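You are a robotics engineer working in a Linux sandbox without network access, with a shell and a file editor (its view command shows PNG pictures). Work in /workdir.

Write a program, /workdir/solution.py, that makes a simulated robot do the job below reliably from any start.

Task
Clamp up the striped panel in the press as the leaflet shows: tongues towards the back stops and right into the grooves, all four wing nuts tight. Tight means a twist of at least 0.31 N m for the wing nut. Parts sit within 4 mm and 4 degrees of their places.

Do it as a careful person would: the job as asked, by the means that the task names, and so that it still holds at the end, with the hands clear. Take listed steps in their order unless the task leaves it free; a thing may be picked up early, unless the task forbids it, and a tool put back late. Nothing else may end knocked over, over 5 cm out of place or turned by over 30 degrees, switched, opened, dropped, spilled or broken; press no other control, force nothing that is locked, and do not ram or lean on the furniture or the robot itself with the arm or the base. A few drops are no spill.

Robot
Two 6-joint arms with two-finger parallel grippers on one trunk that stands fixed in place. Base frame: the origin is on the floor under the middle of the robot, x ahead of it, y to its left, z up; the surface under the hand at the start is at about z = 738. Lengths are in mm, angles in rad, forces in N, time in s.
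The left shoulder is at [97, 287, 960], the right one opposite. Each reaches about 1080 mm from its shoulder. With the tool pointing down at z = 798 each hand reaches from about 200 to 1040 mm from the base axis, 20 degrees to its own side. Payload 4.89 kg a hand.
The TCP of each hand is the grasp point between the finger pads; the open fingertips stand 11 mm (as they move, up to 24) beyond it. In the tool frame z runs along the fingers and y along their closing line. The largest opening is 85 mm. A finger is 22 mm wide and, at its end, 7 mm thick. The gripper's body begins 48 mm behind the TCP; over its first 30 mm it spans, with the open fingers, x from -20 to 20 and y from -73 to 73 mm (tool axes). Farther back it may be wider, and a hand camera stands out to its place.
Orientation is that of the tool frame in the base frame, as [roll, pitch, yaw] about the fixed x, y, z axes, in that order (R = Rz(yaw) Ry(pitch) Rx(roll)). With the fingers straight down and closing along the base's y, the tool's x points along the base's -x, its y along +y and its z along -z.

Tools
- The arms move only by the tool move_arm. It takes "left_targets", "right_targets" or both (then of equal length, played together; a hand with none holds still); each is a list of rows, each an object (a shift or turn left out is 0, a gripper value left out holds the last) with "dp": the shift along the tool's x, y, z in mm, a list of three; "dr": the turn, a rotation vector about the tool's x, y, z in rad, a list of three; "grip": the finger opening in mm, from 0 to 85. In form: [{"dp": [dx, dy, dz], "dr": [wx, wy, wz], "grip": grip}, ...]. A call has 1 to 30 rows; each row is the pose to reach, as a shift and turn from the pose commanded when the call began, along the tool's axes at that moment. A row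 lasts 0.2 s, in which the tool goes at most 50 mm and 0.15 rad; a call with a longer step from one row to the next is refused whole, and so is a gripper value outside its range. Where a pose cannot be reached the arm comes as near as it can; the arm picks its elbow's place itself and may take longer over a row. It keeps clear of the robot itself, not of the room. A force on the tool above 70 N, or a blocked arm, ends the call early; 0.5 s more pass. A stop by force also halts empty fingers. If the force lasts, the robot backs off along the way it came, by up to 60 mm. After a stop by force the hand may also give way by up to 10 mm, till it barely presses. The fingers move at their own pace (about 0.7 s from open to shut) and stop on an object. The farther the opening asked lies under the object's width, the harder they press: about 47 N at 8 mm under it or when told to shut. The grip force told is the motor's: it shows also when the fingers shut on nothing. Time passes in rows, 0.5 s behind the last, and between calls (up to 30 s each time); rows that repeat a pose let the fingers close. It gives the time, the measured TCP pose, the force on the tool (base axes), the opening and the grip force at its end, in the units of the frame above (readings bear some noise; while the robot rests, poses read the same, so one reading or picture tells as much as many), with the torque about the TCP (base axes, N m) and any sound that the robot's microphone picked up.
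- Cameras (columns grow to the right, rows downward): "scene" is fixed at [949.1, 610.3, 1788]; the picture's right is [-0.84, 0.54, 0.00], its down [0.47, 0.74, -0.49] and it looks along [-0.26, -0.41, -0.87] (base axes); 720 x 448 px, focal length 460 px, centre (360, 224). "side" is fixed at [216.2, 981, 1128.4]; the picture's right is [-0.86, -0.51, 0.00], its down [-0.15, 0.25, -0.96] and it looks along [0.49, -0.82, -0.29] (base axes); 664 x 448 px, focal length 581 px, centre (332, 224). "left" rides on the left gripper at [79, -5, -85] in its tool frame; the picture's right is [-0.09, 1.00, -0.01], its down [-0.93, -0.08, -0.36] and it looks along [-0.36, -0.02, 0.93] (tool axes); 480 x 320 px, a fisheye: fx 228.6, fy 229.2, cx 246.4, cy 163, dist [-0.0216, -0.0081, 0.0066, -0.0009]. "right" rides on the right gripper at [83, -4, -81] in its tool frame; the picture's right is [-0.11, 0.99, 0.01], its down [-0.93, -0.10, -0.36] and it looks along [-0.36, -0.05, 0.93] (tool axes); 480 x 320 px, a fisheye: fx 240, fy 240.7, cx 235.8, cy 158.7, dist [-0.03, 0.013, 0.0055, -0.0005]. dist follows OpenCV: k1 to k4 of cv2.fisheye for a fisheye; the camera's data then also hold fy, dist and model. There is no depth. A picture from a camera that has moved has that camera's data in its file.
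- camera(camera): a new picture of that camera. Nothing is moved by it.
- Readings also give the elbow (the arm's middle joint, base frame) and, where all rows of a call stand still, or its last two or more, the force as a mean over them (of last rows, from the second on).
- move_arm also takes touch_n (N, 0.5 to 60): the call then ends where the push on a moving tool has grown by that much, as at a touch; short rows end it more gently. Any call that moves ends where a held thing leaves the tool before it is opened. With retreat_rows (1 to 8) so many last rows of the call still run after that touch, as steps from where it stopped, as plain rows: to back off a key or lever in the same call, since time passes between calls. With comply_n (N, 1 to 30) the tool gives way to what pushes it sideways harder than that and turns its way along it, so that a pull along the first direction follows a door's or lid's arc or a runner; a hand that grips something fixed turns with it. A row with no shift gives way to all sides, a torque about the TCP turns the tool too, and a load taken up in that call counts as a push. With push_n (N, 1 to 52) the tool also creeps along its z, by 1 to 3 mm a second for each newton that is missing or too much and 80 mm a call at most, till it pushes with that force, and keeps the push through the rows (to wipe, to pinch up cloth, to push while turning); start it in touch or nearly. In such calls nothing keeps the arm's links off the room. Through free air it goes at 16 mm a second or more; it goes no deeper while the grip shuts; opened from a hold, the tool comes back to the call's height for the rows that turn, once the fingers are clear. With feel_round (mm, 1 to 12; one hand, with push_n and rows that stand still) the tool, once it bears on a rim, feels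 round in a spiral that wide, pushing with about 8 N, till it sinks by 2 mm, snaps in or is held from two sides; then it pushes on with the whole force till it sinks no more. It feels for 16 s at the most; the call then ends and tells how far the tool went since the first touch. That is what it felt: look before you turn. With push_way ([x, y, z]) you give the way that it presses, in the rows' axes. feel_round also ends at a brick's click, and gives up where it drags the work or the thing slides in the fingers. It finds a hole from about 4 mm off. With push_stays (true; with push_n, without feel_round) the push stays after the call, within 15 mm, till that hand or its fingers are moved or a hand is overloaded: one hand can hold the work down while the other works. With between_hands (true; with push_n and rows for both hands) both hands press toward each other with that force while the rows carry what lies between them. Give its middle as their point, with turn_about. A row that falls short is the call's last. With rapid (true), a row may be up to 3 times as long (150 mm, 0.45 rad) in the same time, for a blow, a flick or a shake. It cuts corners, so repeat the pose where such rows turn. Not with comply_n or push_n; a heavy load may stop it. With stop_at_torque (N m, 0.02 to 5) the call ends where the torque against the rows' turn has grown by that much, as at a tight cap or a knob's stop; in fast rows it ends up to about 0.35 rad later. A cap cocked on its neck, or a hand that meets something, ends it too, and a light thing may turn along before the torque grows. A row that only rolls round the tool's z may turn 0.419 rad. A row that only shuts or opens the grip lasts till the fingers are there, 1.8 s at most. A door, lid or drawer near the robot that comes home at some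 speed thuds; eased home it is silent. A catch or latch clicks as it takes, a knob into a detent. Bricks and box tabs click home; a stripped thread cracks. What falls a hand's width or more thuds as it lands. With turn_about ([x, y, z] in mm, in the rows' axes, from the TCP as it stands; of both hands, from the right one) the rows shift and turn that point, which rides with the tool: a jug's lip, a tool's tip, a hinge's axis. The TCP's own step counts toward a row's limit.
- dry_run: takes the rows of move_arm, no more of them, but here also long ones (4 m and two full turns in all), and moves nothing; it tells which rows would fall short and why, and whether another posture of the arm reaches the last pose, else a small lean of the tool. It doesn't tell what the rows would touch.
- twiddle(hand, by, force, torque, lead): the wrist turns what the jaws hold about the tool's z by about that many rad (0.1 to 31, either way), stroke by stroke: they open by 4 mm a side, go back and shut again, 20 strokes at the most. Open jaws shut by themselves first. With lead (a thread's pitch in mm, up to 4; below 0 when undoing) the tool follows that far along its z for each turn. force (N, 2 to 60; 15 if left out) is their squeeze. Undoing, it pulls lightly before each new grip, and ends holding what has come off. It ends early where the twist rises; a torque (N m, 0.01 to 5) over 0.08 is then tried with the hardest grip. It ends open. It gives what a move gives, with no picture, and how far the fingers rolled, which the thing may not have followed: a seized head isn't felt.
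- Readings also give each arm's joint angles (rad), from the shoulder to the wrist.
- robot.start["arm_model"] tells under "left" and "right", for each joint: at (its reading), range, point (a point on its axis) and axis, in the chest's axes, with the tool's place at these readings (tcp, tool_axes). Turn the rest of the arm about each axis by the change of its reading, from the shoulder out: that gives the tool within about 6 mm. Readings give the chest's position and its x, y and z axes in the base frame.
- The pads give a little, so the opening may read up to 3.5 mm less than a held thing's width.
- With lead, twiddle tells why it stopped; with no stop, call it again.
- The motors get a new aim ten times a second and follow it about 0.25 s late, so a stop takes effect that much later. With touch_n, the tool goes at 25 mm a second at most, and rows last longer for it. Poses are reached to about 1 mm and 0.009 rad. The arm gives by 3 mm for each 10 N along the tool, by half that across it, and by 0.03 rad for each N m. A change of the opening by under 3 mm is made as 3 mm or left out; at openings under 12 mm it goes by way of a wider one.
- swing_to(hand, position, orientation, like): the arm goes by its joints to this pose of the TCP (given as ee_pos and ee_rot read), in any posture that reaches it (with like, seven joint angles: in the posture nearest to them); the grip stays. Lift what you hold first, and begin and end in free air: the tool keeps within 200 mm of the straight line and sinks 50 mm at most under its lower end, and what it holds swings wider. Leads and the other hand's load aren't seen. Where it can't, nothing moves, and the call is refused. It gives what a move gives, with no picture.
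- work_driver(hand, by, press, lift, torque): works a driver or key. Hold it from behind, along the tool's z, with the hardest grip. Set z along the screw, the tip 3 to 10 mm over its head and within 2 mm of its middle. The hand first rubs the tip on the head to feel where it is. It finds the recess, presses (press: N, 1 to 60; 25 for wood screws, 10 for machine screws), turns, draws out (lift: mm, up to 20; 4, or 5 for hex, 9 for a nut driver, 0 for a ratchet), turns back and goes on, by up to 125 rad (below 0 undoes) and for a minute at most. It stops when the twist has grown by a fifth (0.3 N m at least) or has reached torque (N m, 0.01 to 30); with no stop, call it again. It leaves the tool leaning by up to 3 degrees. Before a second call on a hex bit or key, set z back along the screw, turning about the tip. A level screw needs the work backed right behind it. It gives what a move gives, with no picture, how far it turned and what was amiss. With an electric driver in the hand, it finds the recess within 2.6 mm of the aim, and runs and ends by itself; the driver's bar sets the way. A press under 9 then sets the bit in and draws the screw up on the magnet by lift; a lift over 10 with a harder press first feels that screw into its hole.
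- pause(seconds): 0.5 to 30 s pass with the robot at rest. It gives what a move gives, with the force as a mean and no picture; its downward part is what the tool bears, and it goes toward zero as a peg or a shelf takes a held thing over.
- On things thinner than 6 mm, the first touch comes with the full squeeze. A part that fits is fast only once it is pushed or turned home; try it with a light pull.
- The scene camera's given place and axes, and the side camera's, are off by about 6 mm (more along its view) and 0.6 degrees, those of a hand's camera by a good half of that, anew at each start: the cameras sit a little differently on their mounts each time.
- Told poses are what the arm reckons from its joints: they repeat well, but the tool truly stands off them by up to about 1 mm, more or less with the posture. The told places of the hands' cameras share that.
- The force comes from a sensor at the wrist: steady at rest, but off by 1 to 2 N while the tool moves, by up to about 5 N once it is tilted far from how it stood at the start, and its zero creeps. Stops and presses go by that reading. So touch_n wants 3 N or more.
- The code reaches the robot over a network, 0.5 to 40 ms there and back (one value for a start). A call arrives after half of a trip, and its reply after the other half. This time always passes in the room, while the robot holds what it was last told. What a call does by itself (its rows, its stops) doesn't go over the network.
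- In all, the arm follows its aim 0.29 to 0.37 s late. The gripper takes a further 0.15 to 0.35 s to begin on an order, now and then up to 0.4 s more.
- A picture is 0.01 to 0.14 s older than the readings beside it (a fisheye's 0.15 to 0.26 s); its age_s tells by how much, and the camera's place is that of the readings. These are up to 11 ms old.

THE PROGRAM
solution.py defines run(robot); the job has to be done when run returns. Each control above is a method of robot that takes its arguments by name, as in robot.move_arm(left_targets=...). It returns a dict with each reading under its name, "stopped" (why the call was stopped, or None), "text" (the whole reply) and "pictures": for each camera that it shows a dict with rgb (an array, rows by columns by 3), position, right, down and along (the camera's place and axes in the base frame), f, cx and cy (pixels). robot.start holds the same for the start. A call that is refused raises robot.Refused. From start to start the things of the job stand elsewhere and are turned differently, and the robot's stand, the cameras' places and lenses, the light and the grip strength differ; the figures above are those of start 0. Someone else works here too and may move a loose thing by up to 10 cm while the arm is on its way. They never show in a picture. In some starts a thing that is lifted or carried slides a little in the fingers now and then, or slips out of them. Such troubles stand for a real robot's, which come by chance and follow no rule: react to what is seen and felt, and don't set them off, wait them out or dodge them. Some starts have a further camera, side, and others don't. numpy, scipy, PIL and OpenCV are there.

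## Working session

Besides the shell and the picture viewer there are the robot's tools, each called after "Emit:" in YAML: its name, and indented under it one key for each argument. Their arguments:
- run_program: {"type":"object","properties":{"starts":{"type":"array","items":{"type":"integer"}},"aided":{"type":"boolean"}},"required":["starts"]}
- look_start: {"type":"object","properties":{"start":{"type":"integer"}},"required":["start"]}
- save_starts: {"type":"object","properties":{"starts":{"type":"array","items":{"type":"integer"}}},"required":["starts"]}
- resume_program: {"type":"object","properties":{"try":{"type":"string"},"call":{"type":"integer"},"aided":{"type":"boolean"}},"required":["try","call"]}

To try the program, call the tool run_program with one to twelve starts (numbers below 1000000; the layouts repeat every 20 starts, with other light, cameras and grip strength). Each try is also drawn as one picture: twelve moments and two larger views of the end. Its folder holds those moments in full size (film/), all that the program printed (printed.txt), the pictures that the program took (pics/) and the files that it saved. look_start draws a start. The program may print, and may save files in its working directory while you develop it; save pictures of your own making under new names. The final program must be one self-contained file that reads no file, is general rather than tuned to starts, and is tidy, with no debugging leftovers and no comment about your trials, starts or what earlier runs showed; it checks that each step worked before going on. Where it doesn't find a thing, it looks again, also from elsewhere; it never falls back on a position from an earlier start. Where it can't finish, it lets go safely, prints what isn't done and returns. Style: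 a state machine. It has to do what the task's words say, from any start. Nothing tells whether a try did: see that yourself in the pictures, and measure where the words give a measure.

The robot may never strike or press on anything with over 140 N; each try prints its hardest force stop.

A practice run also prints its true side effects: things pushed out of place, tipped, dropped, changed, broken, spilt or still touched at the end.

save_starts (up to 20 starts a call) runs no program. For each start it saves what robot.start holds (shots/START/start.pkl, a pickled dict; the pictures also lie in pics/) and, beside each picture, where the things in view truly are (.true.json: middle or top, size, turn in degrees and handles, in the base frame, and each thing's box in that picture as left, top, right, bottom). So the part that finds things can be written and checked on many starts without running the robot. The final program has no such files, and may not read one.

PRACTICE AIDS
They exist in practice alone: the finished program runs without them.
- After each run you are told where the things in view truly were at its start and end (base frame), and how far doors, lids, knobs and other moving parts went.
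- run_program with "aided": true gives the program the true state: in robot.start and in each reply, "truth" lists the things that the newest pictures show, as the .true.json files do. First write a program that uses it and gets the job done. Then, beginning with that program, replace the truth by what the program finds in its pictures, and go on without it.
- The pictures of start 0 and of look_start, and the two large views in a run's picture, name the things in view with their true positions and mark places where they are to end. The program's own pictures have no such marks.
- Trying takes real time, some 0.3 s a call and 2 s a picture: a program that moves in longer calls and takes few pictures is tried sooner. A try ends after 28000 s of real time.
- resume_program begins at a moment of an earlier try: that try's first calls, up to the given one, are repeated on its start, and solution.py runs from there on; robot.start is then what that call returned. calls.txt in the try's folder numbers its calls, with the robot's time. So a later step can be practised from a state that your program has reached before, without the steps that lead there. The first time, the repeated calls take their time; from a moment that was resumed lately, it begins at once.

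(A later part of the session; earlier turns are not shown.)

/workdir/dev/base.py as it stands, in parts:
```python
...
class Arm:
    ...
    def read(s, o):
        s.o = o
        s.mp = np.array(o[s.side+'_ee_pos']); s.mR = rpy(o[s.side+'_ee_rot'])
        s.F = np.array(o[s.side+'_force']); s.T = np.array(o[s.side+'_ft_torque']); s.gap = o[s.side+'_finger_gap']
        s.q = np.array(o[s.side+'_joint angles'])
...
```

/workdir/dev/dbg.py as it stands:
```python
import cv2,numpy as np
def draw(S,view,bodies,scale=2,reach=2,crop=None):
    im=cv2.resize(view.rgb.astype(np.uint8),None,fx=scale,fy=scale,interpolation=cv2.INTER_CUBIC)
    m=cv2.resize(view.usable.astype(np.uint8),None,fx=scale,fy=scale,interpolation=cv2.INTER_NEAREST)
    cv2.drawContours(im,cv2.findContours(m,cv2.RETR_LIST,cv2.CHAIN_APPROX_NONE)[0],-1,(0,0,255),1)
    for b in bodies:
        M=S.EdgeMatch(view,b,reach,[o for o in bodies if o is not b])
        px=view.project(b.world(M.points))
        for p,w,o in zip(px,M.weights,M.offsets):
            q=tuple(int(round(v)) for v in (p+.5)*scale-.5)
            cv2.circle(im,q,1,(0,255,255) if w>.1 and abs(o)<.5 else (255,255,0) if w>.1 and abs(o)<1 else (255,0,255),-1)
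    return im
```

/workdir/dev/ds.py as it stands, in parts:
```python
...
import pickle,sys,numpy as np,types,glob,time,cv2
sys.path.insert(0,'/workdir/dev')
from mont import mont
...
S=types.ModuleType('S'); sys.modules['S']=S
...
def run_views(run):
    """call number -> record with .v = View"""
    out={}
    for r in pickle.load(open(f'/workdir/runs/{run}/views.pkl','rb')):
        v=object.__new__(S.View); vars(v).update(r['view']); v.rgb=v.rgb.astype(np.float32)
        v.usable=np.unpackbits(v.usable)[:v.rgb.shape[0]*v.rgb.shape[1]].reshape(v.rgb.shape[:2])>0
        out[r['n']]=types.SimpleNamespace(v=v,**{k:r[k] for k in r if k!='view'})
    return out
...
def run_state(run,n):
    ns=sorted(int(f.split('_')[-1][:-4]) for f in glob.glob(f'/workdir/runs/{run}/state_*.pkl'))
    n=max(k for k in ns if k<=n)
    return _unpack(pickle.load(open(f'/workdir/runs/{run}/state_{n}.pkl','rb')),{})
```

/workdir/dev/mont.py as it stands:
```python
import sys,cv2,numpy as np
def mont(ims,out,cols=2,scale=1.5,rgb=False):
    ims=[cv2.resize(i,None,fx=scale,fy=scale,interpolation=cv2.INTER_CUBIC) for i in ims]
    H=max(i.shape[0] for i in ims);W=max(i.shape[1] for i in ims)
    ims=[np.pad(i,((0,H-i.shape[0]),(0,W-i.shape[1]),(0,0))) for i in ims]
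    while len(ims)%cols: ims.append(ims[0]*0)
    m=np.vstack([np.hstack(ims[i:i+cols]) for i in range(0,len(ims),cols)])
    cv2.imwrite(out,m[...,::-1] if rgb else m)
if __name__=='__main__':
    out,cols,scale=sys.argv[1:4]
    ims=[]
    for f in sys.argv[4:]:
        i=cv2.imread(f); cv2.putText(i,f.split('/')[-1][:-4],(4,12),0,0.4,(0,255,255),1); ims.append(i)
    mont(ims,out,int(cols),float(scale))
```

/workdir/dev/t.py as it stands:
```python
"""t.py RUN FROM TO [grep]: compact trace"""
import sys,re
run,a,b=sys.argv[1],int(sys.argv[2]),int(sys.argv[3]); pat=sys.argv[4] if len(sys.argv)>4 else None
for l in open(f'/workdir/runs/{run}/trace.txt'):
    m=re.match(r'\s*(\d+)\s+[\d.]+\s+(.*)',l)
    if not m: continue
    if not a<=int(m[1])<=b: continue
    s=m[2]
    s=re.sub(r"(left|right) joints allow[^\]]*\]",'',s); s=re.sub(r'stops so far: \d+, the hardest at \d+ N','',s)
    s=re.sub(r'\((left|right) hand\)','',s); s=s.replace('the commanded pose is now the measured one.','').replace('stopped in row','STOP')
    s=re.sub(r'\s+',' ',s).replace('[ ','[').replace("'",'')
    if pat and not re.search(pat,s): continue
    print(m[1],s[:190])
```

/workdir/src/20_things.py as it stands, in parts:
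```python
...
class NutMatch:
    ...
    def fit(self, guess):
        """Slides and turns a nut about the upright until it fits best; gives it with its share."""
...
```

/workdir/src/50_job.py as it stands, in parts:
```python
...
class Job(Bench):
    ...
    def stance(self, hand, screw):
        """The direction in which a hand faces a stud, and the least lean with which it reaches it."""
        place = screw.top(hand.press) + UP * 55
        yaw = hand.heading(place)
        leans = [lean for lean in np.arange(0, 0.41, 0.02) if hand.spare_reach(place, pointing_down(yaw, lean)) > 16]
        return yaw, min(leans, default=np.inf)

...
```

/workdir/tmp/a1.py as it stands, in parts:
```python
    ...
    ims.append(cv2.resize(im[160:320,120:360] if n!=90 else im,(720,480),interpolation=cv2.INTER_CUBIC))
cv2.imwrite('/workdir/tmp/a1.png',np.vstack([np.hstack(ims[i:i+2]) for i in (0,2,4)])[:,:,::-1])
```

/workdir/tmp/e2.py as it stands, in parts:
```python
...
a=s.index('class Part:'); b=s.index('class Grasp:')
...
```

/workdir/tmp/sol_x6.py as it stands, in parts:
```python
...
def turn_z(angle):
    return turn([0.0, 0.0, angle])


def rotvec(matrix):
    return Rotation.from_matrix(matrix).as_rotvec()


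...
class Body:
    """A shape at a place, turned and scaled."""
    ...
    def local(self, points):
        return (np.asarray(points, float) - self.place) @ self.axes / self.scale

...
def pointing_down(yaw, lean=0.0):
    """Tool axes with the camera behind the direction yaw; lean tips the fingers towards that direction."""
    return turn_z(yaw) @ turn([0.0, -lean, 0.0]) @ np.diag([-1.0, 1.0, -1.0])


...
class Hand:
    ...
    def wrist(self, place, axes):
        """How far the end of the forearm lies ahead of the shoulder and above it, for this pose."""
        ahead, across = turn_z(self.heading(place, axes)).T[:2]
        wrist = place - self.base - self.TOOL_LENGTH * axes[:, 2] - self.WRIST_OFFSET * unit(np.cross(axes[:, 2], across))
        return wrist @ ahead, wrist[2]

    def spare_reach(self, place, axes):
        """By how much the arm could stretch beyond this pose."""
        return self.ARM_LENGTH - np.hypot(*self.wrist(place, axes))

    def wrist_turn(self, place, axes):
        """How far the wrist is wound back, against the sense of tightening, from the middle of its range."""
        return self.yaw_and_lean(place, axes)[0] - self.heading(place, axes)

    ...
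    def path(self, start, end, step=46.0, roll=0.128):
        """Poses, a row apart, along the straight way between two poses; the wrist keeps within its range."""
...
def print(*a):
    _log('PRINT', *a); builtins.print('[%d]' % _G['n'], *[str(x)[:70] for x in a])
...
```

```bash
cd /workdir && python3 dev/t.py 031_start85 815 838;  python3 dev/t.py 031_start85 893 900; python3 dev/t.py 031_start85 700 1119 'stroke|PRINT'
```

```text
815 . l 3 [-117.35 84.17 112.99] F [-0.4 0.4 0.8] Tz 0.4 gap 25.2 
816 . l 3 [-117.25 84.2 112.99] F [-1. 0.6 1.3] Tz 0.72 gap 25.5 
817 . l 3 [-117.25 84.2 112.99] F [1. 0.7 1.2] Tz 0.78 gap 26.1 
818 . l 3 [-117.15 84.22 112.99] F [-2.8 0.8 2.5] Tz 0.94 gap 26.4 
819 . l 3 [-117.15 84.22 112.89] F [2.6 -0.1 1.2] Tz 1.11 gap 26.4 
820 . l 3 [-117.13 84.12 112.89] F [1.4 -0.3 0.9] Tz 1.17 gap 26.7 
821 . l 3 [-117.23 84.1 112.89] F [2.5 0.1 1. ] Tz 1.2 gap 27.3 
821 stroke front left adv 0.53 half turns 10.14 twist 1.20
822 . l 1 [-117.21 84. 112.89] F [-0.1 1.1 1.2] Tz -0.01 gap 57.9 
823 . l 1 [-117.62 84.01 152.99] F [-0.6 1.5 0.7] Tz -0.01 gap 57.9 
824 . l 25 [114.73 83.09 148.99] F [0.2 1. 0.8] Tz -0.02 gap 57.9 
825 . l 7 {touch_n: 8} [114.65 83.48 114.79] F [-0.7 0.5 1.9] Tz -0.01 gap 57.9 
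826 . l 2 [114.65 83.48 114.79] F [-0.8 0.6 1.7] Tz -0.01 gap 24.0 
827 . l 2 [114.65 83.48 114.79] F [0.2 1. 1. ] Tz -0.02 gap 24.0 
828 . l 30 {stop_at_torque: 0.13333333333333333} [115.94 84.59 115.19] F [1.1 0.8 1.3] Tz 0.06 gap 25.2 STOP 9 : the torque grew by the amount asked; the commanded pose is now the measured one
829 . l 3 [115.99 84.8 115.19] F [1.2 0.2 1.7] Tz 0.44 gap 26.1 
830 . l 3 [116.09 84.82 115.29] F [2.8 -0.7 0.9] Tz 0.93 gap 26.1 
831 . l 3 [115.97 84.9 115.39] F [2. 0.4 1.9] Tz 0.98 gap 26.4 
832 . l 3 [115.88 85.29 115.49] F [2. 0.4 2.4] Tz 1.09 gap 26.7 
833 . l 3 [116.03 85.53 115.59] F [6.3 -1.4 0.8] Tz 1.22 gap 27.3 
833 stroke back left adv 0.29 half turns 9.28 twist 1.23
834 . l 1 [116.06 85.43 115.59] F [0.3 1.3 0.7] Tz -0.03 gap 57.9 left hand out of reach, approached as far as the arm can: row 1 (row 1: the arm is stretched; short by 0.0 mm 
834 PRINT Trouble: the left arm was stopped: out of reach.
834 STATE recover
835 . l 1 [116.03 85.53 115.59] F [-0.3 1.1 0.7] Tz -0.02 gap 57.9 
836 . l 1 [115.29 84.75 155.49] F [-0.1 1.2 0.8] Tz -0.04 gap 57.9 
836 STATE find_bearings
837 . l 25 [5.56 49.35 184.29] F [0.3 1.2 0.7] Tz 0.01 gap 85.2 
838 best_fit [72.3 0.42 37.59] -102.6 sup 1.00 moved [0. -0.56 0. ]
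838 best_fit [39. 0.42 37.59] -102.6 sup 0.94 moved [-0. -0.45 0. ]
838 best_fit [5.79 0.42 37.59] -102.5 sup 1.00 moved [-0. -0.26 0. ]
838 best_fit [-27.59 0.42 37.59] -102.5 sup 0.91 moved [-0. -0.22 0. ]
838 best_fit [-60.96 0.42 37.59] -102.6 sup 1.00 moved [-0. -0.18 0. ]
838 check_panel [[-0.8, 0.8], [0.2, 0.5], [-0.8, 0.3], [0.2, 0.3], [-0.8, 0.2]]
893 . l 3 [116.29 86.2 114.29] F [5.2 1. 1.5] Tz 1.05 gap 27.3 
894 . l 3 [116.45 86.44 114.29] F [4.7 1.7 0.6] Tz 1.05 gap 27.6 
895 . l 3 [116.61 87.09 114.29] F [4.3 1.8 1.3] Tz 1.13 gap 28.8 
896 . l 3 [117.38 87.77 114.39] F [9.4 2.6 0.4] Tz 0.89 gap 30.3 
897 . l 3 [117.75 87.96 114.49] F [9.4 1.8 0.9] Tz 0.95 gap 30.9 
898 . l 3 [119.02 89.16 114.69] F [13.7 2.8 0.7] Tz 1.31 gap 31.5 
898 stroke back left adv 0.46 half turns 9.43 twist 1.33
899 . l 1 [119.35 90.88 114.79] F [0.4 1.3 1. ] Tz -0.05 gap 58.8 left hand out of reach, approached as far as the arm can: row 1 (row 1: the arm is stretched; short by 0.0 mm 
899 PRINT Trouble: the left arm was stopped: out of reach.
899 STATE recover
900 . l 1 [119.43 91. 114.89] F [0.4 1.5 0.8] Tz -0.07 gap 58.8 
700 stroke front right adv 3.14 half turns 2.53 twist 0.00
706 stroke front right adv 3.14 half turns 3.53 twist 0.00
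712 stroke front right adv 3.14 half turns 4.53 twist 0.00
718 stroke front right adv 3.14 half turns 5.53 twist 0.00
724 stroke front right adv 3.14 half turns 6.53 twist 0.00
730 stroke front right adv 1.47 half turns 7.00 twist 0.00
740 stroke front left adv 2.52 half turns 7.80 twist 0.00
749 stroke back left adv 3.14 half turns 8.00 twist 0.00
757 stroke front left adv 3.14 half turns 8.80 twist 0.00
766 stroke back left adv 3.14 half turns 9.00 twist 0.00
774 stroke front left adv 3.13 half turns 9.80 twist 0.12
782 stroke back left adv 0.24 half turns 9.08 twist 0.12
795 stroke front left adv 0.54 half turns 9.97 twist 0.65
807 stroke back left adv 0.35 half turns 9.19 twist 0.64
821 stroke front left adv 0.53 half turns 10.14 twist 1.20
833 stroke back left adv 0.29 half turns 9.28 twist 1.23
834 PRINT Trouble: the left arm was stopped: out of reach.
863 stroke front left adv -0.01 half turns 10.14 twist 0.82
872 stroke back left adv -0.02 half turns 9.28 twist 0.96
883 stroke front left adv 0.07 half turns 10.16 twist 1.40
898 stroke back left adv 0.46 half turns 9.43 twist 1.33
899 PRINT Trouble: the left arm was stopped: out of reach.
928 stroke front left adv -0.02 half turns 10.16 twist 0.96
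937 stroke back left adv -0.22 half turns 9.43 twist 0.75
947 stroke front left adv 0.03 half turns 10.17 twist 1.36
958 stroke back left adv -0.15 half turns 9.43 twist 1.31
959 PRINT Trouble: the left arm was stopped: out of reach.
986 stroke back right adv 3.14 half turns 8.00 twist 0.00
995 stroke front right adv 3.14 half turns 8.00 twist 0.00
1002 stroke front right adv 3.14 half turns 9.00 twist 0.00
1011 stroke back right adv 3.14 half turns 9.00 twist 0.00
1019 stroke front right adv 2.15 half turns 9.68 twist 0.12
1026 stroke back right adv 0.21 half turns 9.07 twist 0.12
1038 stroke front right adv 0.41 half turns 9.81 twist 0.70
1054 stroke back right adv 0.89 half turns 9.35 twist 0.61
1065 stroke front right adv 0.09 half turns 9.84 twist 1.21
1092 stroke back right adv 1.29 half turns 9.76 twist 1.27
1103 stroke front right adv 0.05 half turns 9.86 twist 1.30
1114 stroke back right adv 0.04 half turns 9.77 twist 1.27
1119 PRINT The panel is clamped up.
```

```bash
cd /workdir && python3 dev/t.py 031_start85 225 267;  python3 dev/t.py 031_start85 340 420 'best|sight|lower|PRINT|STATE|touch|gap 3[01]' | grep -v '\. l 2 ' | cut -c1-140 | tail -42
```

```text
225 . r 30 [6.99 49.36 185.19] F [0.2 -0.1 -0.2] Tz 0.0 gap 85.2 
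226 . r 1 [6.89 49.34 185.29] F [0.3 -0.2 0.1] Tz -0.01 gap 85.2 
227 best_fit [72.16 -0.46 36.79] -102.8 sup 1.00 moved [-0. -0.6 0. ]
227 best_fit [38.77 -0.29 36.79] -102.8 sup 1.00 moved [0. -0.53 0. ]
227 best_fit [5.51 -0.12 36.79] -102.9 sup 0.95 moved [0. -0.32 0. ]
227 best_fit [-27.84 0.05 36.79] -102.9 sup 1.00 moved [-0. -0.2 0. ]
227 best_fit [-61.11 0.22 36.79] -102.9 sup 1.00 moved [0. -0.01 0. ]
227 check_panel [[-0.5, 0.6], [0.2, 0.5], [-0.5, 0.3], [0.5, 0.2], [-0.2, 0.0]]
227 STATE lay_bar
227 best_grasp bar left [-41.74 0. 34.33] [0. 0. -1.] play 10.0 room 4.0
228 . r 19 [-175.17 -491.25 350.29] F [0.4 -1.1 -0.5] Tz 0.01 gap 85.2 
229 . l 20 [32.75 197.3 116.09] F [0.5 0.5 0.1] Tz -0.02 gap 84.9 
230 best_fit [72.85 193.27 0. ] -16.3 sup 0.99 moved [-0.23 -0.75 0. ]
231 . l 1 [32.75 197.3 116.09] F [0.7 0.7 0.2] Tz -0.02 gap 41.7 
232 . l 7 [32.02 196.93 65.49] F [-0.5 1.1 0.3] Tz -0.02 gap 41.7 
233 best_fit [72.71 193.35 0. ] -16.2 sup 0.90 moved [-0.14 0.06 0. ]
234 . l 8 {touch_n: 8} [32.23 196.88 35.09] F [0.1 0.8 0.3] Tz -0.01 gap 41.7 
235 . l 2 [32.23 196.88 35.19] F [0.3 0.7 -0.1] Tz -0.03 gap 41.7 
236 best_fit [72.56 193.54 0. ] -16.2 sup 0.77 moved [-0.16 0.17 0. ]
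237 . l 2 [32.23 196.88 35.29] F [-0.2 0.6 0.3] Tz 0.0 gap 31.5 
238 . l 3 [31.99 197.03 95.29] F [0.6 0.4 -2. ] Tz -0.03 gap 31.5 
239 . l 7 [-39.59 84.17 140.79] F [0.3 1. -1.4] Tz -0.02 gap 31.5 
240 best_fit [1.64 84.1 103.18] -12.8 sup 0.82 moved [0.74 0.04 -2.22]
240 sight_load bar None [-41.54 0.42 35.38] slid [-1.16 0.42 0.01] mrad [2. -18. -2.]
241 . l 3 [-39.09 83.77 129.09] F [-0.1 0.6 -1.1] Tz -0.02 gap 31.5 
242 . l 2 [-39.81 83.31 129.29] F [-0.2 0.8 -1.4] Tz -0.02 gap 31.5 
243 . l 2 [-41.04 83.34 129.39] F [0.4 0.4 -1.2] Tz -0.02 gap 31.5 
244 . l 2 [-41.04 83.34 129.39] F [0.3 0.3 -0.8] Tz -0.01 gap 31.5 
245 . l 22 {touch_n: 5} [-39.88 83.19 94.49] F [0.6 1.1 1.5] Tz -0.01 gap 31.5 STOP 22 : the force on the tool changed by as much as was asked; the commanded pose now l
245 lower 0.55
246 . l 1 [-40.87 83.48 93.59] F [0.5 1. 0.3] Tz -0.02 gap 45.6 
247 . l 2 [-41.26 83.39 143.39] F [-0.5 0.2 0.1] Tz -0.03 gap 45.6 
248 . l 17 [5.92 50.46 184.29] F [-0.1 1.3 0. ] Tz -0.02 gap 85.2 
249 best_fit [72.07 0.42 37.59] -102.6 sup 0.99 moved [0. -0.78 0. ]
249 best_fit [38.78 0.42 37.59] -102.6 sup 0.99 moved [0. -0.66 0. ]
249 best_fit [5.6 0.42 37.59] -102.5 sup 1.00 moved [0. -0.44 0. ]
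249 best_fit [-27.73 0.42 37.59] -102.5 sup 1.00 moved [-0. -0.36 0. ]
249 best_fit [-61.03 0.42 37.59] -102.5 sup 1.00 moved [-0. -0.24 0. ]
249 check_panel [[-0.5, 0.9], [0.2, 0.7], [-0.2, 0.5], [0.2, 0.5], [-0.5, 0.3]]
249 STATE lay_bar
249 best_grasp bar right [-44.74 0. 27.33] [0. 0. -1.] play 10.0 room 4.0
250 . l 18 [-387.92 446.33 350.79] F [0.8 0.4 0.4] Tz 0.0 gap 85.2 
251 . r 22 [108.32 -228.14 113.59] F [-0.3 -0.7 0.6] Tz 0.0 gap 85.2 
252 best_fit [116.3 -272.33 -0.86] -91.0 sup 1.00 moved [-0.3 0.06 0. ]
253 . r 1 [108.32 -228.14 113.69] F [-0.1 0. 0.7] Tz 0.01 gap 40.8 
254 . r 7 [108.38 -227.93 54.49] F [-0.1 0.3 0.2] Tz -0.01 gap 40.8 
255 best_fit [116.46 -272.58 -0.86] -91.0 sup 0.80 moved [0.26 0.11 0. ]
256 . r 8 {touch_n: 8} [108.28 -227.95 24.49] F [0. -0.6 -0.2] Tz -0.01 gap 40.8 
257 . r 2 [108.28 -227.95 24.59] F [0. -0.5 -0.6] Tz -0.02 gap 40.8 
258 best_fit [116.18 -272.75 -0.86] -91.0 sup 0.86 moved [0.11 -0.3 0. ]
259 . r 2 [108.26 -227.85 24.69] F [-0.5 -0.5 0.5] Tz -0.02 gap 31.5 
260 . r 3 [108.52 -228.1 84.49] F [-0.9 -0.6 -2.3] Tz -0.03 gap 31.5 
261 . r 15 [-45.53 -84.24 128.39] F [-0.6 -0.8 -1.6] Tz 0.01 gap 31.2 
262 best_fit [-0.56 -84.29 98.96] -12.6 sup 0.86 moved [-0.52 -0.22 -3.62]
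262 sight_load bar None [-45.81 -0.1 25.65] slid [-0.29 -0.1 0. ] mrad [-0. 18. 1.]
263 . r 3 [-46.2 -83.98 115.59] F [1. -0.5 -1.6] Tz 0.02 gap 31.2 
264 . r 2 [-46.18 -84.08 115.59] F [0.8 -0.6 -1.4] Tz 0.01 gap 31.2 
265 . r 2 [-46.29 -84.51 115.09] F [2.7 -0.4 -2.3] Tz 0.1 gap 31.2 
266 . r 2 [-46.21 -84.39 115.29] F [4.8 -0.9 -2.7] Tz 0.09 gap 31.2 
267 . r 21 {touch_n: 5} [-46.51 -84.46 89.89] F [1.3 -0.1 -1.8] Tz 0.01 gap 31.2 STOP 16 : the force on the tool changed by as much as was asked; the commanded pose now 
267 lower 7.68
363 best_fit [-0.69 -83.58 102.25] -12.2 sup 0.76 moved [-0.23 -0.46 -3.67]
363 sight_load bar None [-42.23 1.49 24.74] slid [-0.52 0.26 0.01] mrad [1. -4. -3.]
364 . l 3 [-42.5 -84.49 117.19] F [3.7 0.4 -1.3] Tz 0.04 gap 31.5 
368 . l 22 {touch_n: 5} [-42.86 -86.11 113.09] F [4. -0.1 -2. ] Tz 0.05 gap 31.2 STOP 5 : the force on the tool changed by as much as was as
368 lower 31.3
369 . l 5 [-44.41 -84.2 129.19] F [0.2 0.4 -1.7] Tz -0.02 gap 31.2 
370 best_fit [-2.16 -83.35 103.01] -12.3 sup 0.76 moved [-0.7 -0.72 -2.52]
370 sight_load bar None [-42.06 1.24 24.74] slid [0.18 -0.25 0. ] mrad [-1. 2. -0.]
371 . l 3 [-44.29 -84.27 117.99] F [0.4 0.3 0.1] Tz -0.02 gap 31.2 
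375 . l 22 {touch_n: 5} [-41.98 -84.07 86.09] F [0.3 -0.1 0.1] Tz -0.03 gap 31.2 STOP 19 : the force on the tool changed by as much as was a
375 lower 4.76
376 . l 5 [-43.97 -85.74 128.59] F [0.7 0.8 -2.5] Tz -0.03 gap 31.2 
377 best_fit [-2.7 -84.94 98.18] -12.4 sup 0.83 moved [-1.44 -0.6 -6.43]
377 sight_load bar None [-42.23 2.01 24.75] slid [-0.17 0.77 0.01] mrad [3. 36. -4.]
378 . l 3 [-43.99 -85.64 115.09] F [3.3 0.8 -1.7] Tz 0.2 gap 31.2 
382 . l 22 {touch_n: 5} [-43.61 -86.89 112.89] F [3.2 1.1 -1.6] Tz 0.18 gap 31.2 STOP 4 : the force on the tool changed by as much as was as
382 lower 32.59
383 . l 5 [-45.31 -87.98 127.89] F [0.2 0. -2.3] Tz -0.03 gap 31.2 
384 best_fit [-1.81 -86.3 102.91] -11.8 sup 0.75 moved [-0.27 -0.54 -2.87]
384 sight_load bar None [-42.47 2.09 24.77] slid [-0.24 0.07 0.01] mrad [-0. -1. -3.]
385 . l 3 [-44.61 -87.93 117.99] F [0. 0.9 3.6] Tz 0.03 gap 31.2 
389 . l 24 {touch_n: 5} [-44.11 -84.64 112.09] F [5.9 -0.9 -2. ] Tz -0.09 gap 31.2 STOP 5 : the force on the tool changed by as much as was 
389 lower 32.14
390 . l 5 [-44.24 -85.9 128.29] F [0.1 0. -1.9] Tz -0.01 gap 31.2 
391 best_fit [-0.21 -84.74 105.62] -12.7 sup 0.74 moved [0.13 -0.39 -0.46]
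391 sight_load bar None [-42.67 1.79 24.77] slid [-0.2 -0.29 0.01] mrad [-1. -13. 3.]
392 . l 3 [-44.1 -86.08 118.69] F [0.6 0. 1.9] Tz -0.13 gap 31.2 
395 . l 24 {touch_n: 5} [-43.13 -83.5 99.29] F [4.6 -2. -3. ] Tz 0.05 gap 31.2 STOP 13 : the force on the tool changed by as much as was ask
395 lower 18.71
396 . l 5 [-43.69 -86.09 129.49] F [0.1 0.5 -2.5] Tz -0.04 gap 31.2 
397 best_fit [0.17 -85.28 106.88] -12.5 sup 0.80 moved [0.01 -0.8 0.02]
397 sight_load bar None [-42.68 0.96 24.77] slid [-0.01 -0.83 -0.01] mrad [-4. -67. 6.]
401 . l 22 {touch_n: 5} [-40.94 -85.07 84.89] F [0.1 0.6 -0.4] Tz -0.01 gap 31.2 STOP 21 : the force on the tool changed by as much as was a
401 lower 1.27
405 best_fit [72.14 0.42 37.59] -102.6 sup 1.00 moved [0. -0.71 0. ]
405 best_fit [38.89 0.42 37.59] -102.6 sup 0.92 moved [0. -0.56 0. ]
405 best_fit [5.72 0.42 37.59] -102.6 sup 1.00 moved [-0. -0.32 0. ]
405 best_fit [-27.58 0.42 37.59] -102.5 sup 0.94 moved [0. -0.21 0. ]
405 best_fit [-60.84 0.42 37.59] -102.5 sup 1.00 moved [-0. -0.07 0. ]
405 STATE sort_nuts
412 STATE sort_nuts
418 best_grasp nut right [0. 2.81 -0.7 ] [0. -0.43 0.9 ] play 8.0 room 4.0
```

```bash
cd /workdir && cat > tmp/a2.py <<'E'
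import sys; sys.path.insert(0,'/workdir/dev')
from ds import *
run=sys.argv[1]
R=run_views(run)
ims=[]
for n in map(int,sys.argv[3:]):
    v=R[n].v; im=v.rgb.astype(np.uint8).copy()
    cv2.putText(im,str(n),(4,14),0,0.5,(255,255,0),1)
    ims.append(im)
mont(ims,'/workdir/tmp/a1.png',int(sys.argv[2]),1.2,True)
E
python3 tmp/a2.py 031_start85 2 257 262 269 311
```

```text
Traceback (most recent call last):
  File "/workdir/tmp/a2.py", line 7, in <module>
    v=R[n].v; im=v.rgb.astype(np.uint8).copy()
      ~^^^
KeyError: 257
```

```bash
cd /workdir && python3 tmp/a2.py 031_start85 2 258 262 269 397;  python3 dev/t.py 031_start85 342 362 | cut -c1-130
```

```text
342 . r 10 [-227.52 -214.71 352.49] F [-0.1 -0.8 -0.6] Tz 0.0 gap 85.2 
343 survey bar [-285.22 0.96 -0.86] 77.2; nut [-160.08 -354.12 0. ] 159.7; nut [-41.62 -380.25 0. ] 170.6; nut [-197.68 -328.73 0.
343 STATE lay_bar
343 best_grasp bar left [-41.74 0. 27.33] [0. 0. -1.] play 10.0 room 4.0
344 . r 7 [-185.76 -492.48 352.39] F [0.4 0.1 -0.9] Tz 0.01 gap 85.2 
345 . l 20 [-287.24 -39.92 112.69] F [-0.2 0.7 0.3] Tz -0.01 gap 85.2 
346 best_fit [-282.26 1.06 0. ] 77.3 sup 0.97 moved [0.11 -2.83 0. ]
347 . l 1 [-287.34 -39.94 112.79] F [-0.6 0.3 0.3] Tz -0.01 gap 41.7 
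348 . l 7 [-283.82 -40.08 54.89] F [0.2 0.2 0.4] Tz 0.01 gap 41.7 
349 best_fit [-282.29 1.13 0. ] 77.4 sup 0.83 moved [0.06 0.03 0. ]
350 . l 8 {touch_n: 8} [-283.55 -39.91 25.39] F [-0.3 -0.1 0.6] Tz 0.0 gap 41.7 
351 . l 2 [-283.65 -39.94 25.39] F [0.2 0.6 0.5] Tz 0.0 gap 41.7 
352 best_fit [-282.67 1.41 0. ] 77.5 sup 0.68 moved [0.26 0.37 0. ]
353 . l 2 [-283.59 -40.23 24.59] F [-0.2 0.2 0.9] Tz 0.03 gap 31.5 
354 . l 3 [-284.2 -39.75 85.29] F [0.4 1.1 -1.9] Tz -0.03 gap 31.5 
355 . l 17 [-42.89 -82.73 126.19] F [0.2 1. -1.8] Tz 0.0 gap 31.5 
356 best_fit [-2.62 -82.25 95.6 ] -12.3 sup 0.77 moved [-1.14 0.2 -5.51]
356 sight_load bar None [-41.71 1.24 24.73] slid [-0.16 1.24 0.01] mrad [5. 12. -10.]
357 . l 3 [-42.03 -83.87 115.09] F [6.1 -0.3 -0.8] Tz 0.1 gap 31.5 
358 . l 2 [-42.03 -83.87 114.99] F [6.2 -0.3 -0.9] Tz 0.1 gap 31.5 
359 . l 2 [-42.24 -84.74 115.09] F [7.7 0.2 -1.4] Tz 0.22 gap 31.5 
360 . l 2 [-42.17 -85.54 114.79] F [9.9 0.4 -1.5] Tz 0.32 gap 31.5 
361 . l 21 {touch_n: 5} [-42.18 -85.03 111.09] F [1.8 0.2 -2.6] Tz -0.01 gap 31.5 STOP 4 : the force on the tool changed by as muc
361 lower 28.91
362 . l 5 [-42.8 -84.56 129.79] F [0. 0.5 -2. ] Tz -0.03 gap 31.5 
```

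View /workdir/tmp/a1.png

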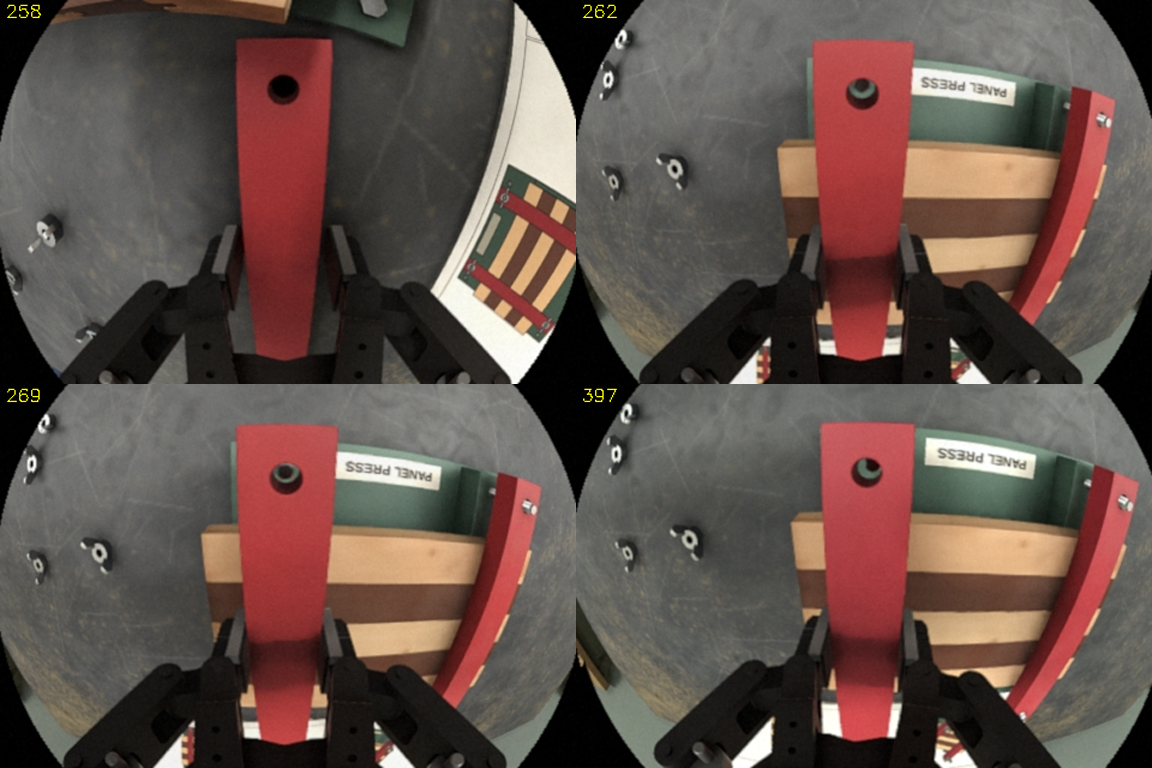

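```bash
cd /workdir && cat > tmp/droop.py <<'E'
import sys,re; sys.path.insert(0,'/workdir/dev')
from ds import *
from multiprocessing import Pool
def shifted_shape(kind,tongued,pivot):
    import copy
    sh=copy.deepcopy(S.BAR if kind=='bar' else S.TONGUED_STAVE if tongued else S.PLAIN_STAVE)
    sh.points=sh.points-pivot; sh.solids=sh.solids-pivot; sh.boxes=sh.boxes-pivot
    return sh
def one(run):
    R=run_views(run); out=[]
    L=open(f'/workdir/runs/{run}/trace.txt').read().split('\n')
    job=run_state(run,200); s=job.press.scale
    for i,l in enumerate(L):
        m=re.search(r'^\s*(\d+).*sight_load (bar) None \[(.*?)\] slid \[(.*?)\] mrad \[(.*?)\]',l)
        if not m: continue
        n=int(m[1]); lp=np.array(m[3].split(),float)-np.array(m[4].split(),float); mr=np.array(m[5].split(),float)
        low=next(float(x.split()[-1]) for x in L[i:] if ' lower ' in x)
        prev=max(k for k in R if k<n); first=R[prev].gap>R[n].gap+3
        res=[]
        for k in ([prev] if first else [])+[n]:
            r=R[k]; ax=S.pointing_down(0.).T
            pv=(np.array([0,0,8.])-lp)@ax/s
            b=S.Body(shifted_shape(m[2],False,pv),r.place+r.axes@[0,0,8.],r.axes@ax,s)
            if k==prev: b.axes=S.turn_z(b.yaw)
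            o=[]
            for sp in ([1,.7,.1,.01,.1,.01,0],[1,.7,3,.01,.1,.01,0]):
                f,sup=S.fit(b,[r.v],sp,(5,3,2,2))
                d=b.local(f.place)*s; a=1e3*S.rotvec(b.axes.T@f.axes)
                o.append('x%4.1f z%4.1f p%3.0f s%.2f'%(d[0],d[2],a[1],sup))
            res.append(' | '.join(o))
        out.append(f'{run[-2:]} {n} {r.hand[0]} old{mr[1]:4.0f} low{low:5.1f}  '+res[-1]+('   table: '+res[0] if first else ''))
    return '\n'.join(out)
if __name__=='__main__':
    runs=[f.split('/')[-1] for p in sys.argv[1:] for f in sorted(glob.glob(f'/workdir/runs/{p}*'))]
    for o in Pool(2).map(one,runs): print(o)
E
python3 tmp/droop.py 030 031
```

```text
80 238 l old -14 low  0.3  x-0.5 z-0.0 p-23 s0.90 | x-0.4 z-1.5 p -0 s0.85   table: x-0.1 z-0.0 p-14 s0.83 | x-0.1 z-1.1 p  1 s0.78
80 260 r old -25 low  0.1  x-0.0 z-0.0 p-36 s0.97 | x-0.1 z-2.3 p -7 s0.79   table: x-0.4 z-0.0 p-27 s0.92 | x-0.4 z-1.7 p -7 s0.83
81 261 l old  -8 low 27.6  x 0.7 z-0.0 p-11 s0.81 | x 0.7 z-1.6 p 12 s0.88   table: x 0.9 z-0.1 p-21 s0.87 | x 0.9 z-1.6 p -7 s0.89
81 267 l old  16 low -2.1  x 0.5 z-0.0 p-30 s0.79 | x 0.5 z-2.1 p 10 s0.87
81 306 l old -16 low  0.0  x 0.2 z-0.0 p-27 s0.80 | x 0.3 z-2.1 p  7 s0.89   table: x 0.8 z-0.1 p-27 s0.88 | x 0.9 z-1.7 p -7 s0.91
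82 266 l old -16 low  0.6  x-0.1 z-0.0 p-23 s0.85 | x-0.1 z-1.8 p  0 s0.85   table: x-0.4 z-0.0 p-27 s0.82 | x-0.4 z-1.5 p -9 s0.86
82 287 l old -14 low  0.1  x 0.3 z-0.0 p-22 s0.86 | x 0.2 z-1.8 p  3 s0.86   table: x-0.1 z-0.0 p-24 s0.84 | x-0.2 z-1.3 p -7 s0.84
90 323 l old  -2 low  0.3  x 0.1 z-0.0 p -2 s0.95 | x 0.1 z-1.5 p 18 s0.95   table: x 0.1 z-0.0 p-12 s0.90 | x 0.1 z-0.5 p -8 s0.89
90 363 l old -11 low  0.0  x-0.2 z-0.0 p-17 s0.90 | x-0.2 z-0.9 p -5 s0.90   table: x-0.3 z-0.0 p-19 s0.85 | x-0.3 z-1.2 p -4 s0.91
93 381 r old -12 low  0.3  x 0.2 z-0.0 p-16 s0.92 | x 0.3 z-2.1 p 11 s0.92   table: x-0.1 z-0.0 p-16 s0.98 | x-0.1 z-0.0 p-15 s0.98
93 420 r old -20 low  0.1  x 0.0 z-0.0 p-29 s0.90 | x 0.0 z-1.6 p -9 s0.94   table: x-0.3 z-0.0 p-21 s0.99 | x-0.3 z-1.0 p -7 s0.99
95 309 l old -25 low 32.3  x 0.5 z-0.0 p-38 s0.87 | x 0.4 z-2.3 p -9 s0.91   table: x 0.5 z-0.0 p-25 s0.86 | x 0.5 z-1.1 p-11 s0.87
95 316 l old   3 low  0.9  x-0.5 z-0.0 p-34 s0.83 | x-0.5 z-1.7 p-12 s0.88
95 337 l old -18 low  0.8  x-0.5 z-0.0 p-29 s0.81 | x-0.5 z-1.7 p -4 s0.84   table: x-0.4 z-0.0 p-22 s0.86 | x-0.4 z-1.1 p -7 s0.87
97 310 l old -17 low  0.5  x 1.1 z-0.0 p-29 s0.81 | x 1.0 z-2.0 p  2 s0.85   table: x 0.9 z-0.0 p-29 s0.85 | x 0.9 z-1.3 p-12 s0.88
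97 379 r old  -9 low  0.2  x 0.6 z-0.0 p-13 s0.84 | x 0.5 z-1.3 p  5 s0.85   table: x-0.0 z-0.0 p-11 s0.81 | x-0.1 z-1.8 p 14 s0.86
99 246 r old -12 low  0.4  x-0.6 z-0.0 p-17 s0.90 | x-0.6 z-0.8 p -7 s0.87   table: x-0.2 z-0.0 p-18 s0.83 | x-0.2 z-0.8 p -8 s0.81
99 268 l old  18 low  7.9  x 1.6 z-0.0 p 28 s0.85 | x 1.4 z-2.6 p 66 s0.88   table: x 0.5 z-0.0 p-21 s0.99 | x 0.5 z-0.3 p-17 s0.99
99 275 l old  13 low  5.3  x 0.7 z-0.0 p 47 s0.83 | x 0.5 z-2.1 p 75 s0.92
99 282 l old -19 low  8.3  x 0.1 z-0.0 p 21 s0.84 | x-0.0 z-2.0 p 48 s0.87
99 289 l old  10 low 17.0  x 0.5 z-0.0 p 34 s0.85 | x 0.4 z-1.9 p 59 s0.89
99 296 l old -85 low -1.6  x-1.4 z-0.0 p-99 s0.90 | x-1.2 z-2.1 p-72 s0.92
82 263 l old -10 low -0.1  x 0.4 z-0.0 p-15 s0.83 | x 0.4 z-1.8 p  8 s0.83   table: x-0.3 z-0.0 p-20 s0.92 | x-0.3 z-1.1 p -8 s0.91
82 284 l old -11 low  0.1  x-0.2 z-0.0 p-16 s0.79 | x-0.2 z-1.4 p  2 s0.80   table: x-0.2 z-0.0 p-20 s0.87 | x-0.2 z-1.1 p -9 s0.87
83 238 l old -16 low -0.0  x-0.3 z-0.0 p-26 s0.80 | x-0.3 z-1.9 p  1 s0.80   table: x-0.1 z-0.0 p-22 s0.85 | x-0.1 z-0.9 p-10 s0.83
83 259 l old -15 low -0.2  x 0.3 z-0.0 p-27 s0.82 | x 0.3 z-1.4 p -4 s0.78   table: x-0.2 z-0.0 p-29 s0.83 | x-0.2 z-0.9 p-17 s0.84
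84 243 r old -12 low  0.1  x-0.1 z-0.0 p-18 s0.84 | x-0.1 z-1.9 p 12 s0.74   table: x 0.0 z 0.0 p-16 s0.95 | x 0.0 z 0.2 p-15 s0.95
84 278 r old -12 low -0.1  x 0.1 z 0.0 p-21 s0.82 | x 0.1 z-0.8 p -7 s0.81   table: x-0.0 z-0.0 p-11 s0.93 | x-0.0 z-0.5 p-11 s0.93
85 240 l old -18 low  0.6  x 0.6 z-0.0 p-28 s0.81 | x 0.8 z-1.9 p -2 s0.80   table: x 0.4 z-0.0 p-24 s0.88 | x 0.5 z-0.5 p-18 s0.86
85 262 r old  18 low  7.7  x 0.6 z-0.0 p 30 s0.86 | x 0.4 z-1.7 p 55 s0.86   table: x-0.1 z-0.0 p-14 s0.88 | x-0.1 z-0.5 p -8 s0.89
85 269 r old   8 low 31.1  x 0.7 z-0.0 p 42 s0.88 | x 0.4 z-2.0 p 70 s0.88
85 276 r old  -1 low 31.2  x 0.4 z-0.0 p 40 s0.84 | x 0.2 z-1.7 p 65 s0.84
85 283 r old  -4 low 25.4  x 0.2 z-0.0 p 35 s0.88 | x-0.0 z-1.7 p 60 s0.88
85 290 r old   2 low 23.4  x 0.5 z-0.0 p 38 s0.91 | x 0.4 z-1.6 p 61 s0.91
85 297 r old  -4 low 26.1  x 0.1 z-0.0 p 32 s0.93 | x-0.1 z-1.6 p 56 s0.91
85 304 r old   5 low  6.5  x 0.3 z-0.0 p 41 s0.88 | x 0.1 z-2.0 p 70 s0.88
85 311 r old  -0 low 30.6  x 0.3 z-0.0 p 40 s0.88 | x 0.1 z-2.0 p 70 s0.88
85 356 l old  12 low 28.9  x 0.3 z-0.0 p 22 s0.76 | x-0.0 z-2.9 p 61 s0.77   table: x-0.3 z-0.0 p-39 s0.73 | x-0.4 z-2.3 p -8 s0.82
85 363 l old  -4 low 31.3  x 0.6 z-0.0 p 16 s0.73 | x 0.4 z-2.5 p 49 s0.76
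85 370 l old   2 low  4.8  x-0.1 z-0.0 p 19 s0.74 | x-0.2 z-1.9 p 45 s0.75
85 377 l old  36 low 32.6  x 0.7 z-0.0 p 71 s0.75 | x 0.3 z-2.7 p103 s0.80
85 384 l old  -1 low 32.1  x 1.0 z-0.0 p-32 s0.44 | x 0.7 z-4.7 p 26 s0.48
85 391 l old -13 low 18.7  x 0.7 z-0.0 p 15 s0.37 | x 0.5 z-2.0 p 44 s0.56
85 397 l old -67 low  1.3  x-0.4 z 0.0 p 32 s0.61 | x-0.2 z 1.9 p 18 s0.56
86 285 r old -12 low  0.3  x 0.4 z-0.0 p-16 s0.95 | x 0.5 z-1.9 p  8 s0.87   table: x 0.2 z-0.0 p-21 s0.97 | x 0.3 z-1.1 p -3 s0.90
86 303 r old -12 low  0.2  x 0.1 z-0.0 p-15 s0.89 | x 0.2 z-1.9 p  9 s0.84   table: x 0.1 z-0.0 p-17 s0.96 | x 0.1 z-0.5 p-12 s0.93
87 277 r old -14 low  0.2  x-0.0 z-0.0 p-23 s0.86 | x-0.0 z-1.6 p -2 s0.88   table: x-0.1 z-0.0 p-19 s0.92 | x-0.2 z-0.8 p-10 s0.92
87 312 r old -14 low  0.1  x 0.5 z-0.0 p-22 s0.90 | x 0.4 z-1.8 p  4 s0.89   table: x 0.6 z-0.0 p-15 s0.92 | x 0.6 z-0.5 p-10 s0.92
88 232 r old -13 low -0.1  x-0.1 z-0.0 p-19 s0.91 | x-0.1 z-0.9 p -7 s0.91   table: x-0.0 z-0.0 p-12 s0.96 | x-0.0 z-0.1 p-11 s0.96
88 254 l old -16 low  0.3  x 0.3 z-0.0 p-27 s0.89 | x 0.3 z-0.8 p-15 s0.90   table: x-0.1 z-0.0 p-24 s0.90 | x-0.1 z-0.9 p-11 s0.91
89 238 l old -20 low  0.5  x-0.6 z-0.0 p-29 s0.85 | x-0.6 z-0.4 p-24 s0.85   table: x-0.3 z-0.0 p-24 s0.92 | x-0.3 z-0.8 p-14 s0.90
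89 260 r old -24 low  0.5  x 0.2 z-0.0 p-37 s0.87 | x 0.5 z-2.1 p -8 s0.88   table: x 0.1 z-0.0 p-30 s0.85 | x 0.3 z-1.5 p -9 s0.92
```

```bash
cd /workdir && ls runs/031_start85 | grep -v state_; sed -n '834,835p' runs/031_start85/calls.txt | cut -c1-400; grep -c "out of reach" runs/03*/trace.txt runs/020*/trace.txt| grep -v ':0'; grep "out of reach" runs/031_start85/trace.txt | cut -c1-100 | head -30; cat > tmp/a3.py <<'E'
import sys; sys.path.insert(0,'/workdir/dev')
from ds import *
j=run_state('031_start85',834)
h=j.left
print(j.press.place,h.place,h.aim,h.spare_reach(h.place,h.axes),h.spare_reach(h.aim,h.aim_axes),h.axes[:,2],h.wrist_turn(h.place,h.axes),h.wrist(h.place,h.axes))
for sc in j.screws: print(sc.name,j.stance(j.left,sc),j.stance(j.right,sc))
E
python3 tmp/a3.py; python3 dev/t.py 031_start85 884 893; python3 dev/t.py 031_start85 948 959
```

```text
calls.txt
film
film.png
pics
printed.txt
solution.py
trace.txt
views.pkl
834 1573.0 s move_arm
835 1574.0 s move_arm
runs/031_start85/trace.txt:6
runs/020_start62/trace.txt:1
runs/020_start96/trace.txt:2
 834 1573.0    . l 1  [116.06  85.43 115.59] F [0.3 1.3 0.7] Tz -0.03 gap 57.9 left hand out of reac
 834 1573.0 PRINT Trouble: the left arm was stopped: out of reach.
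 899 1696.5    . l 1  [119.35  90.88 114.79] F [0.4 1.3 1. ] Tz -0.05 gap 58.8 left hand out of reac
 899 1696.5 PRINT Trouble: the left arm was stopped: out of reach.
 959 1807.3    . l 1  [116.96  85.53 115.19] F [0.1 1.3 0.8] Tz -0.02 gap 57.9 left hand out of reac
 959 1807.3 PRINT Trouble: the left arm was stopped: out of reach.
[759.95 -40.17 736.01] [891.8  18.  851.6] [891.8  18.  851.6] 25.75326536440764 25.75326536440764 [ 0.13 -0.05 -0.99] 1.1009384979456396 (np.float64(782.3707116004335), np.float64(118.18402896042585))
back left (np.float64(-0.30664415305855497), np.float64(0.14)) (np.float64(0.337914706070528), np.float64(0.18))
front left (np.float64(-0.3366403824819123), np.float64(0.0)) (np.float64(0.5051957812930447), np.float64(0.0))
back right (np.float64(-0.4814615475006816), np.float64(0.36)) (np.float64(0.16881269133038587), np.float64(0.0))
front right (np.float64(-0.5627464159196148), np.float64(0.0)) (np.float64(0.3124998734354536), np.float64(0.0))
884 . l 1 [-117.33 84.08 112.99] F [0.1 1.5 0.5] Tz -0.02 gap 58.8 
885 . l 1 [-117.23 84.1 152.59] F [-0.3 1.3 0.4] Tz -0.04 gap 58.8 
886 . l 23 [114.57 84.28 148.29] F [0.5 1.3 0.6] Tz -0.03 gap 58.8 
887 . l 7 {touch_n: 8} [114.72 84.52 113.99] F [-0.2 1.4 0.7] Tz -0.02 gap 58.8 
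888 . l 2 [114.7 84.62 113.89] F [0.2 1.4 1. ] Tz -0.02 gap 24.0 
889 . l 2 [114.7 84.62 113.79] F [0. 0.8 0.7] Tz -0.02 gap 24.0 
890 . l 30 {stop_at_torque: 0.13333333333333333} [116.27 85.38 114.39] F [1.7 0.3 1.4] Tz 0.06 gap 24.9 STOP 8 : the torque grew by the amount asked; the commanded pose is now the measured one
891 . l 3 [116.33 85.59 114.39] F [2. 0. 1.1] Tz 0.43 gap 25.5 
892 . l 3 [116.22 86.08 114.29] F [4.9 -0.2 1.2] Tz 0.53 gap 26.7 
893 . l 3 [116.29 86.2 114.29] F [5.2 1. 1.5] Tz 1.05 gap 27.3 
948 . l 1 [-117.64 84.11 113.39] F [-0.2 1.4 0.9] Tz 0.0 gap 58.8 
949 . l 1 [-117.76 84.18 153.69] F [-0.1 0.9 0.5] Tz -0.02 gap 58.8 
950 . l 20 [115.25 84.43 148.49] F [0.2 2. 1. ] Tz -0.04 gap 58.8 
951 . l 7 {touch_n: 8} [115.3 84.24 114.59] F [0.2 1.2 0.7] Tz -0.03 gap 58.8 
952 . l 2 [115.3 84.24 114.59] F [0. 1.4 0.9] Tz -0.03 gap 23.7 
953 . l 2 [115.87 84.88 114.49] F [4.7 1.1 0.6] Tz 0.06 gap 24.0 
954 . l 30 {stop_at_torque: 0.13333333333333333} [116.34 85.08 114.59] F [1.2 0.4 0.3] Tz 0.07 gap 24.9 STOP 3 : the torque grew by the amount asked; the commanded pose is now the measured one
955 . l 3 [116.66 85.46 114.69] F [1.5 0.4 1.3] Tz 0.45 gap 25.5 
956 . l 3 [116.72 85.68 114.79] F [2.8 -1.2 1.2] Tz 0.71 gap 26.4 
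957 . l 3 [116.7 85.78 114.79] F [5.9 0.1 0.9] Tz 1.06 gap 26.7 
958 . l 3 [116.79 85.8 114.99] F [6.1 1. 2. ] Tz 1.28 gap 27.3 
958 stroke back left adv -0.15 half turns 9.43 twist 1.31
959 . l 1 [116.96 85.53 115.19] F [0.1 1.3 0.8] Tz -0.02 gap 57.9 left hand out of reach, approached as far as the arm can: row 1 (row 1: the arm is stretched; short by 0.0 mm 
959 PRINT Trouble: the left arm was stopped: out of reach.
959 STATE recover
```

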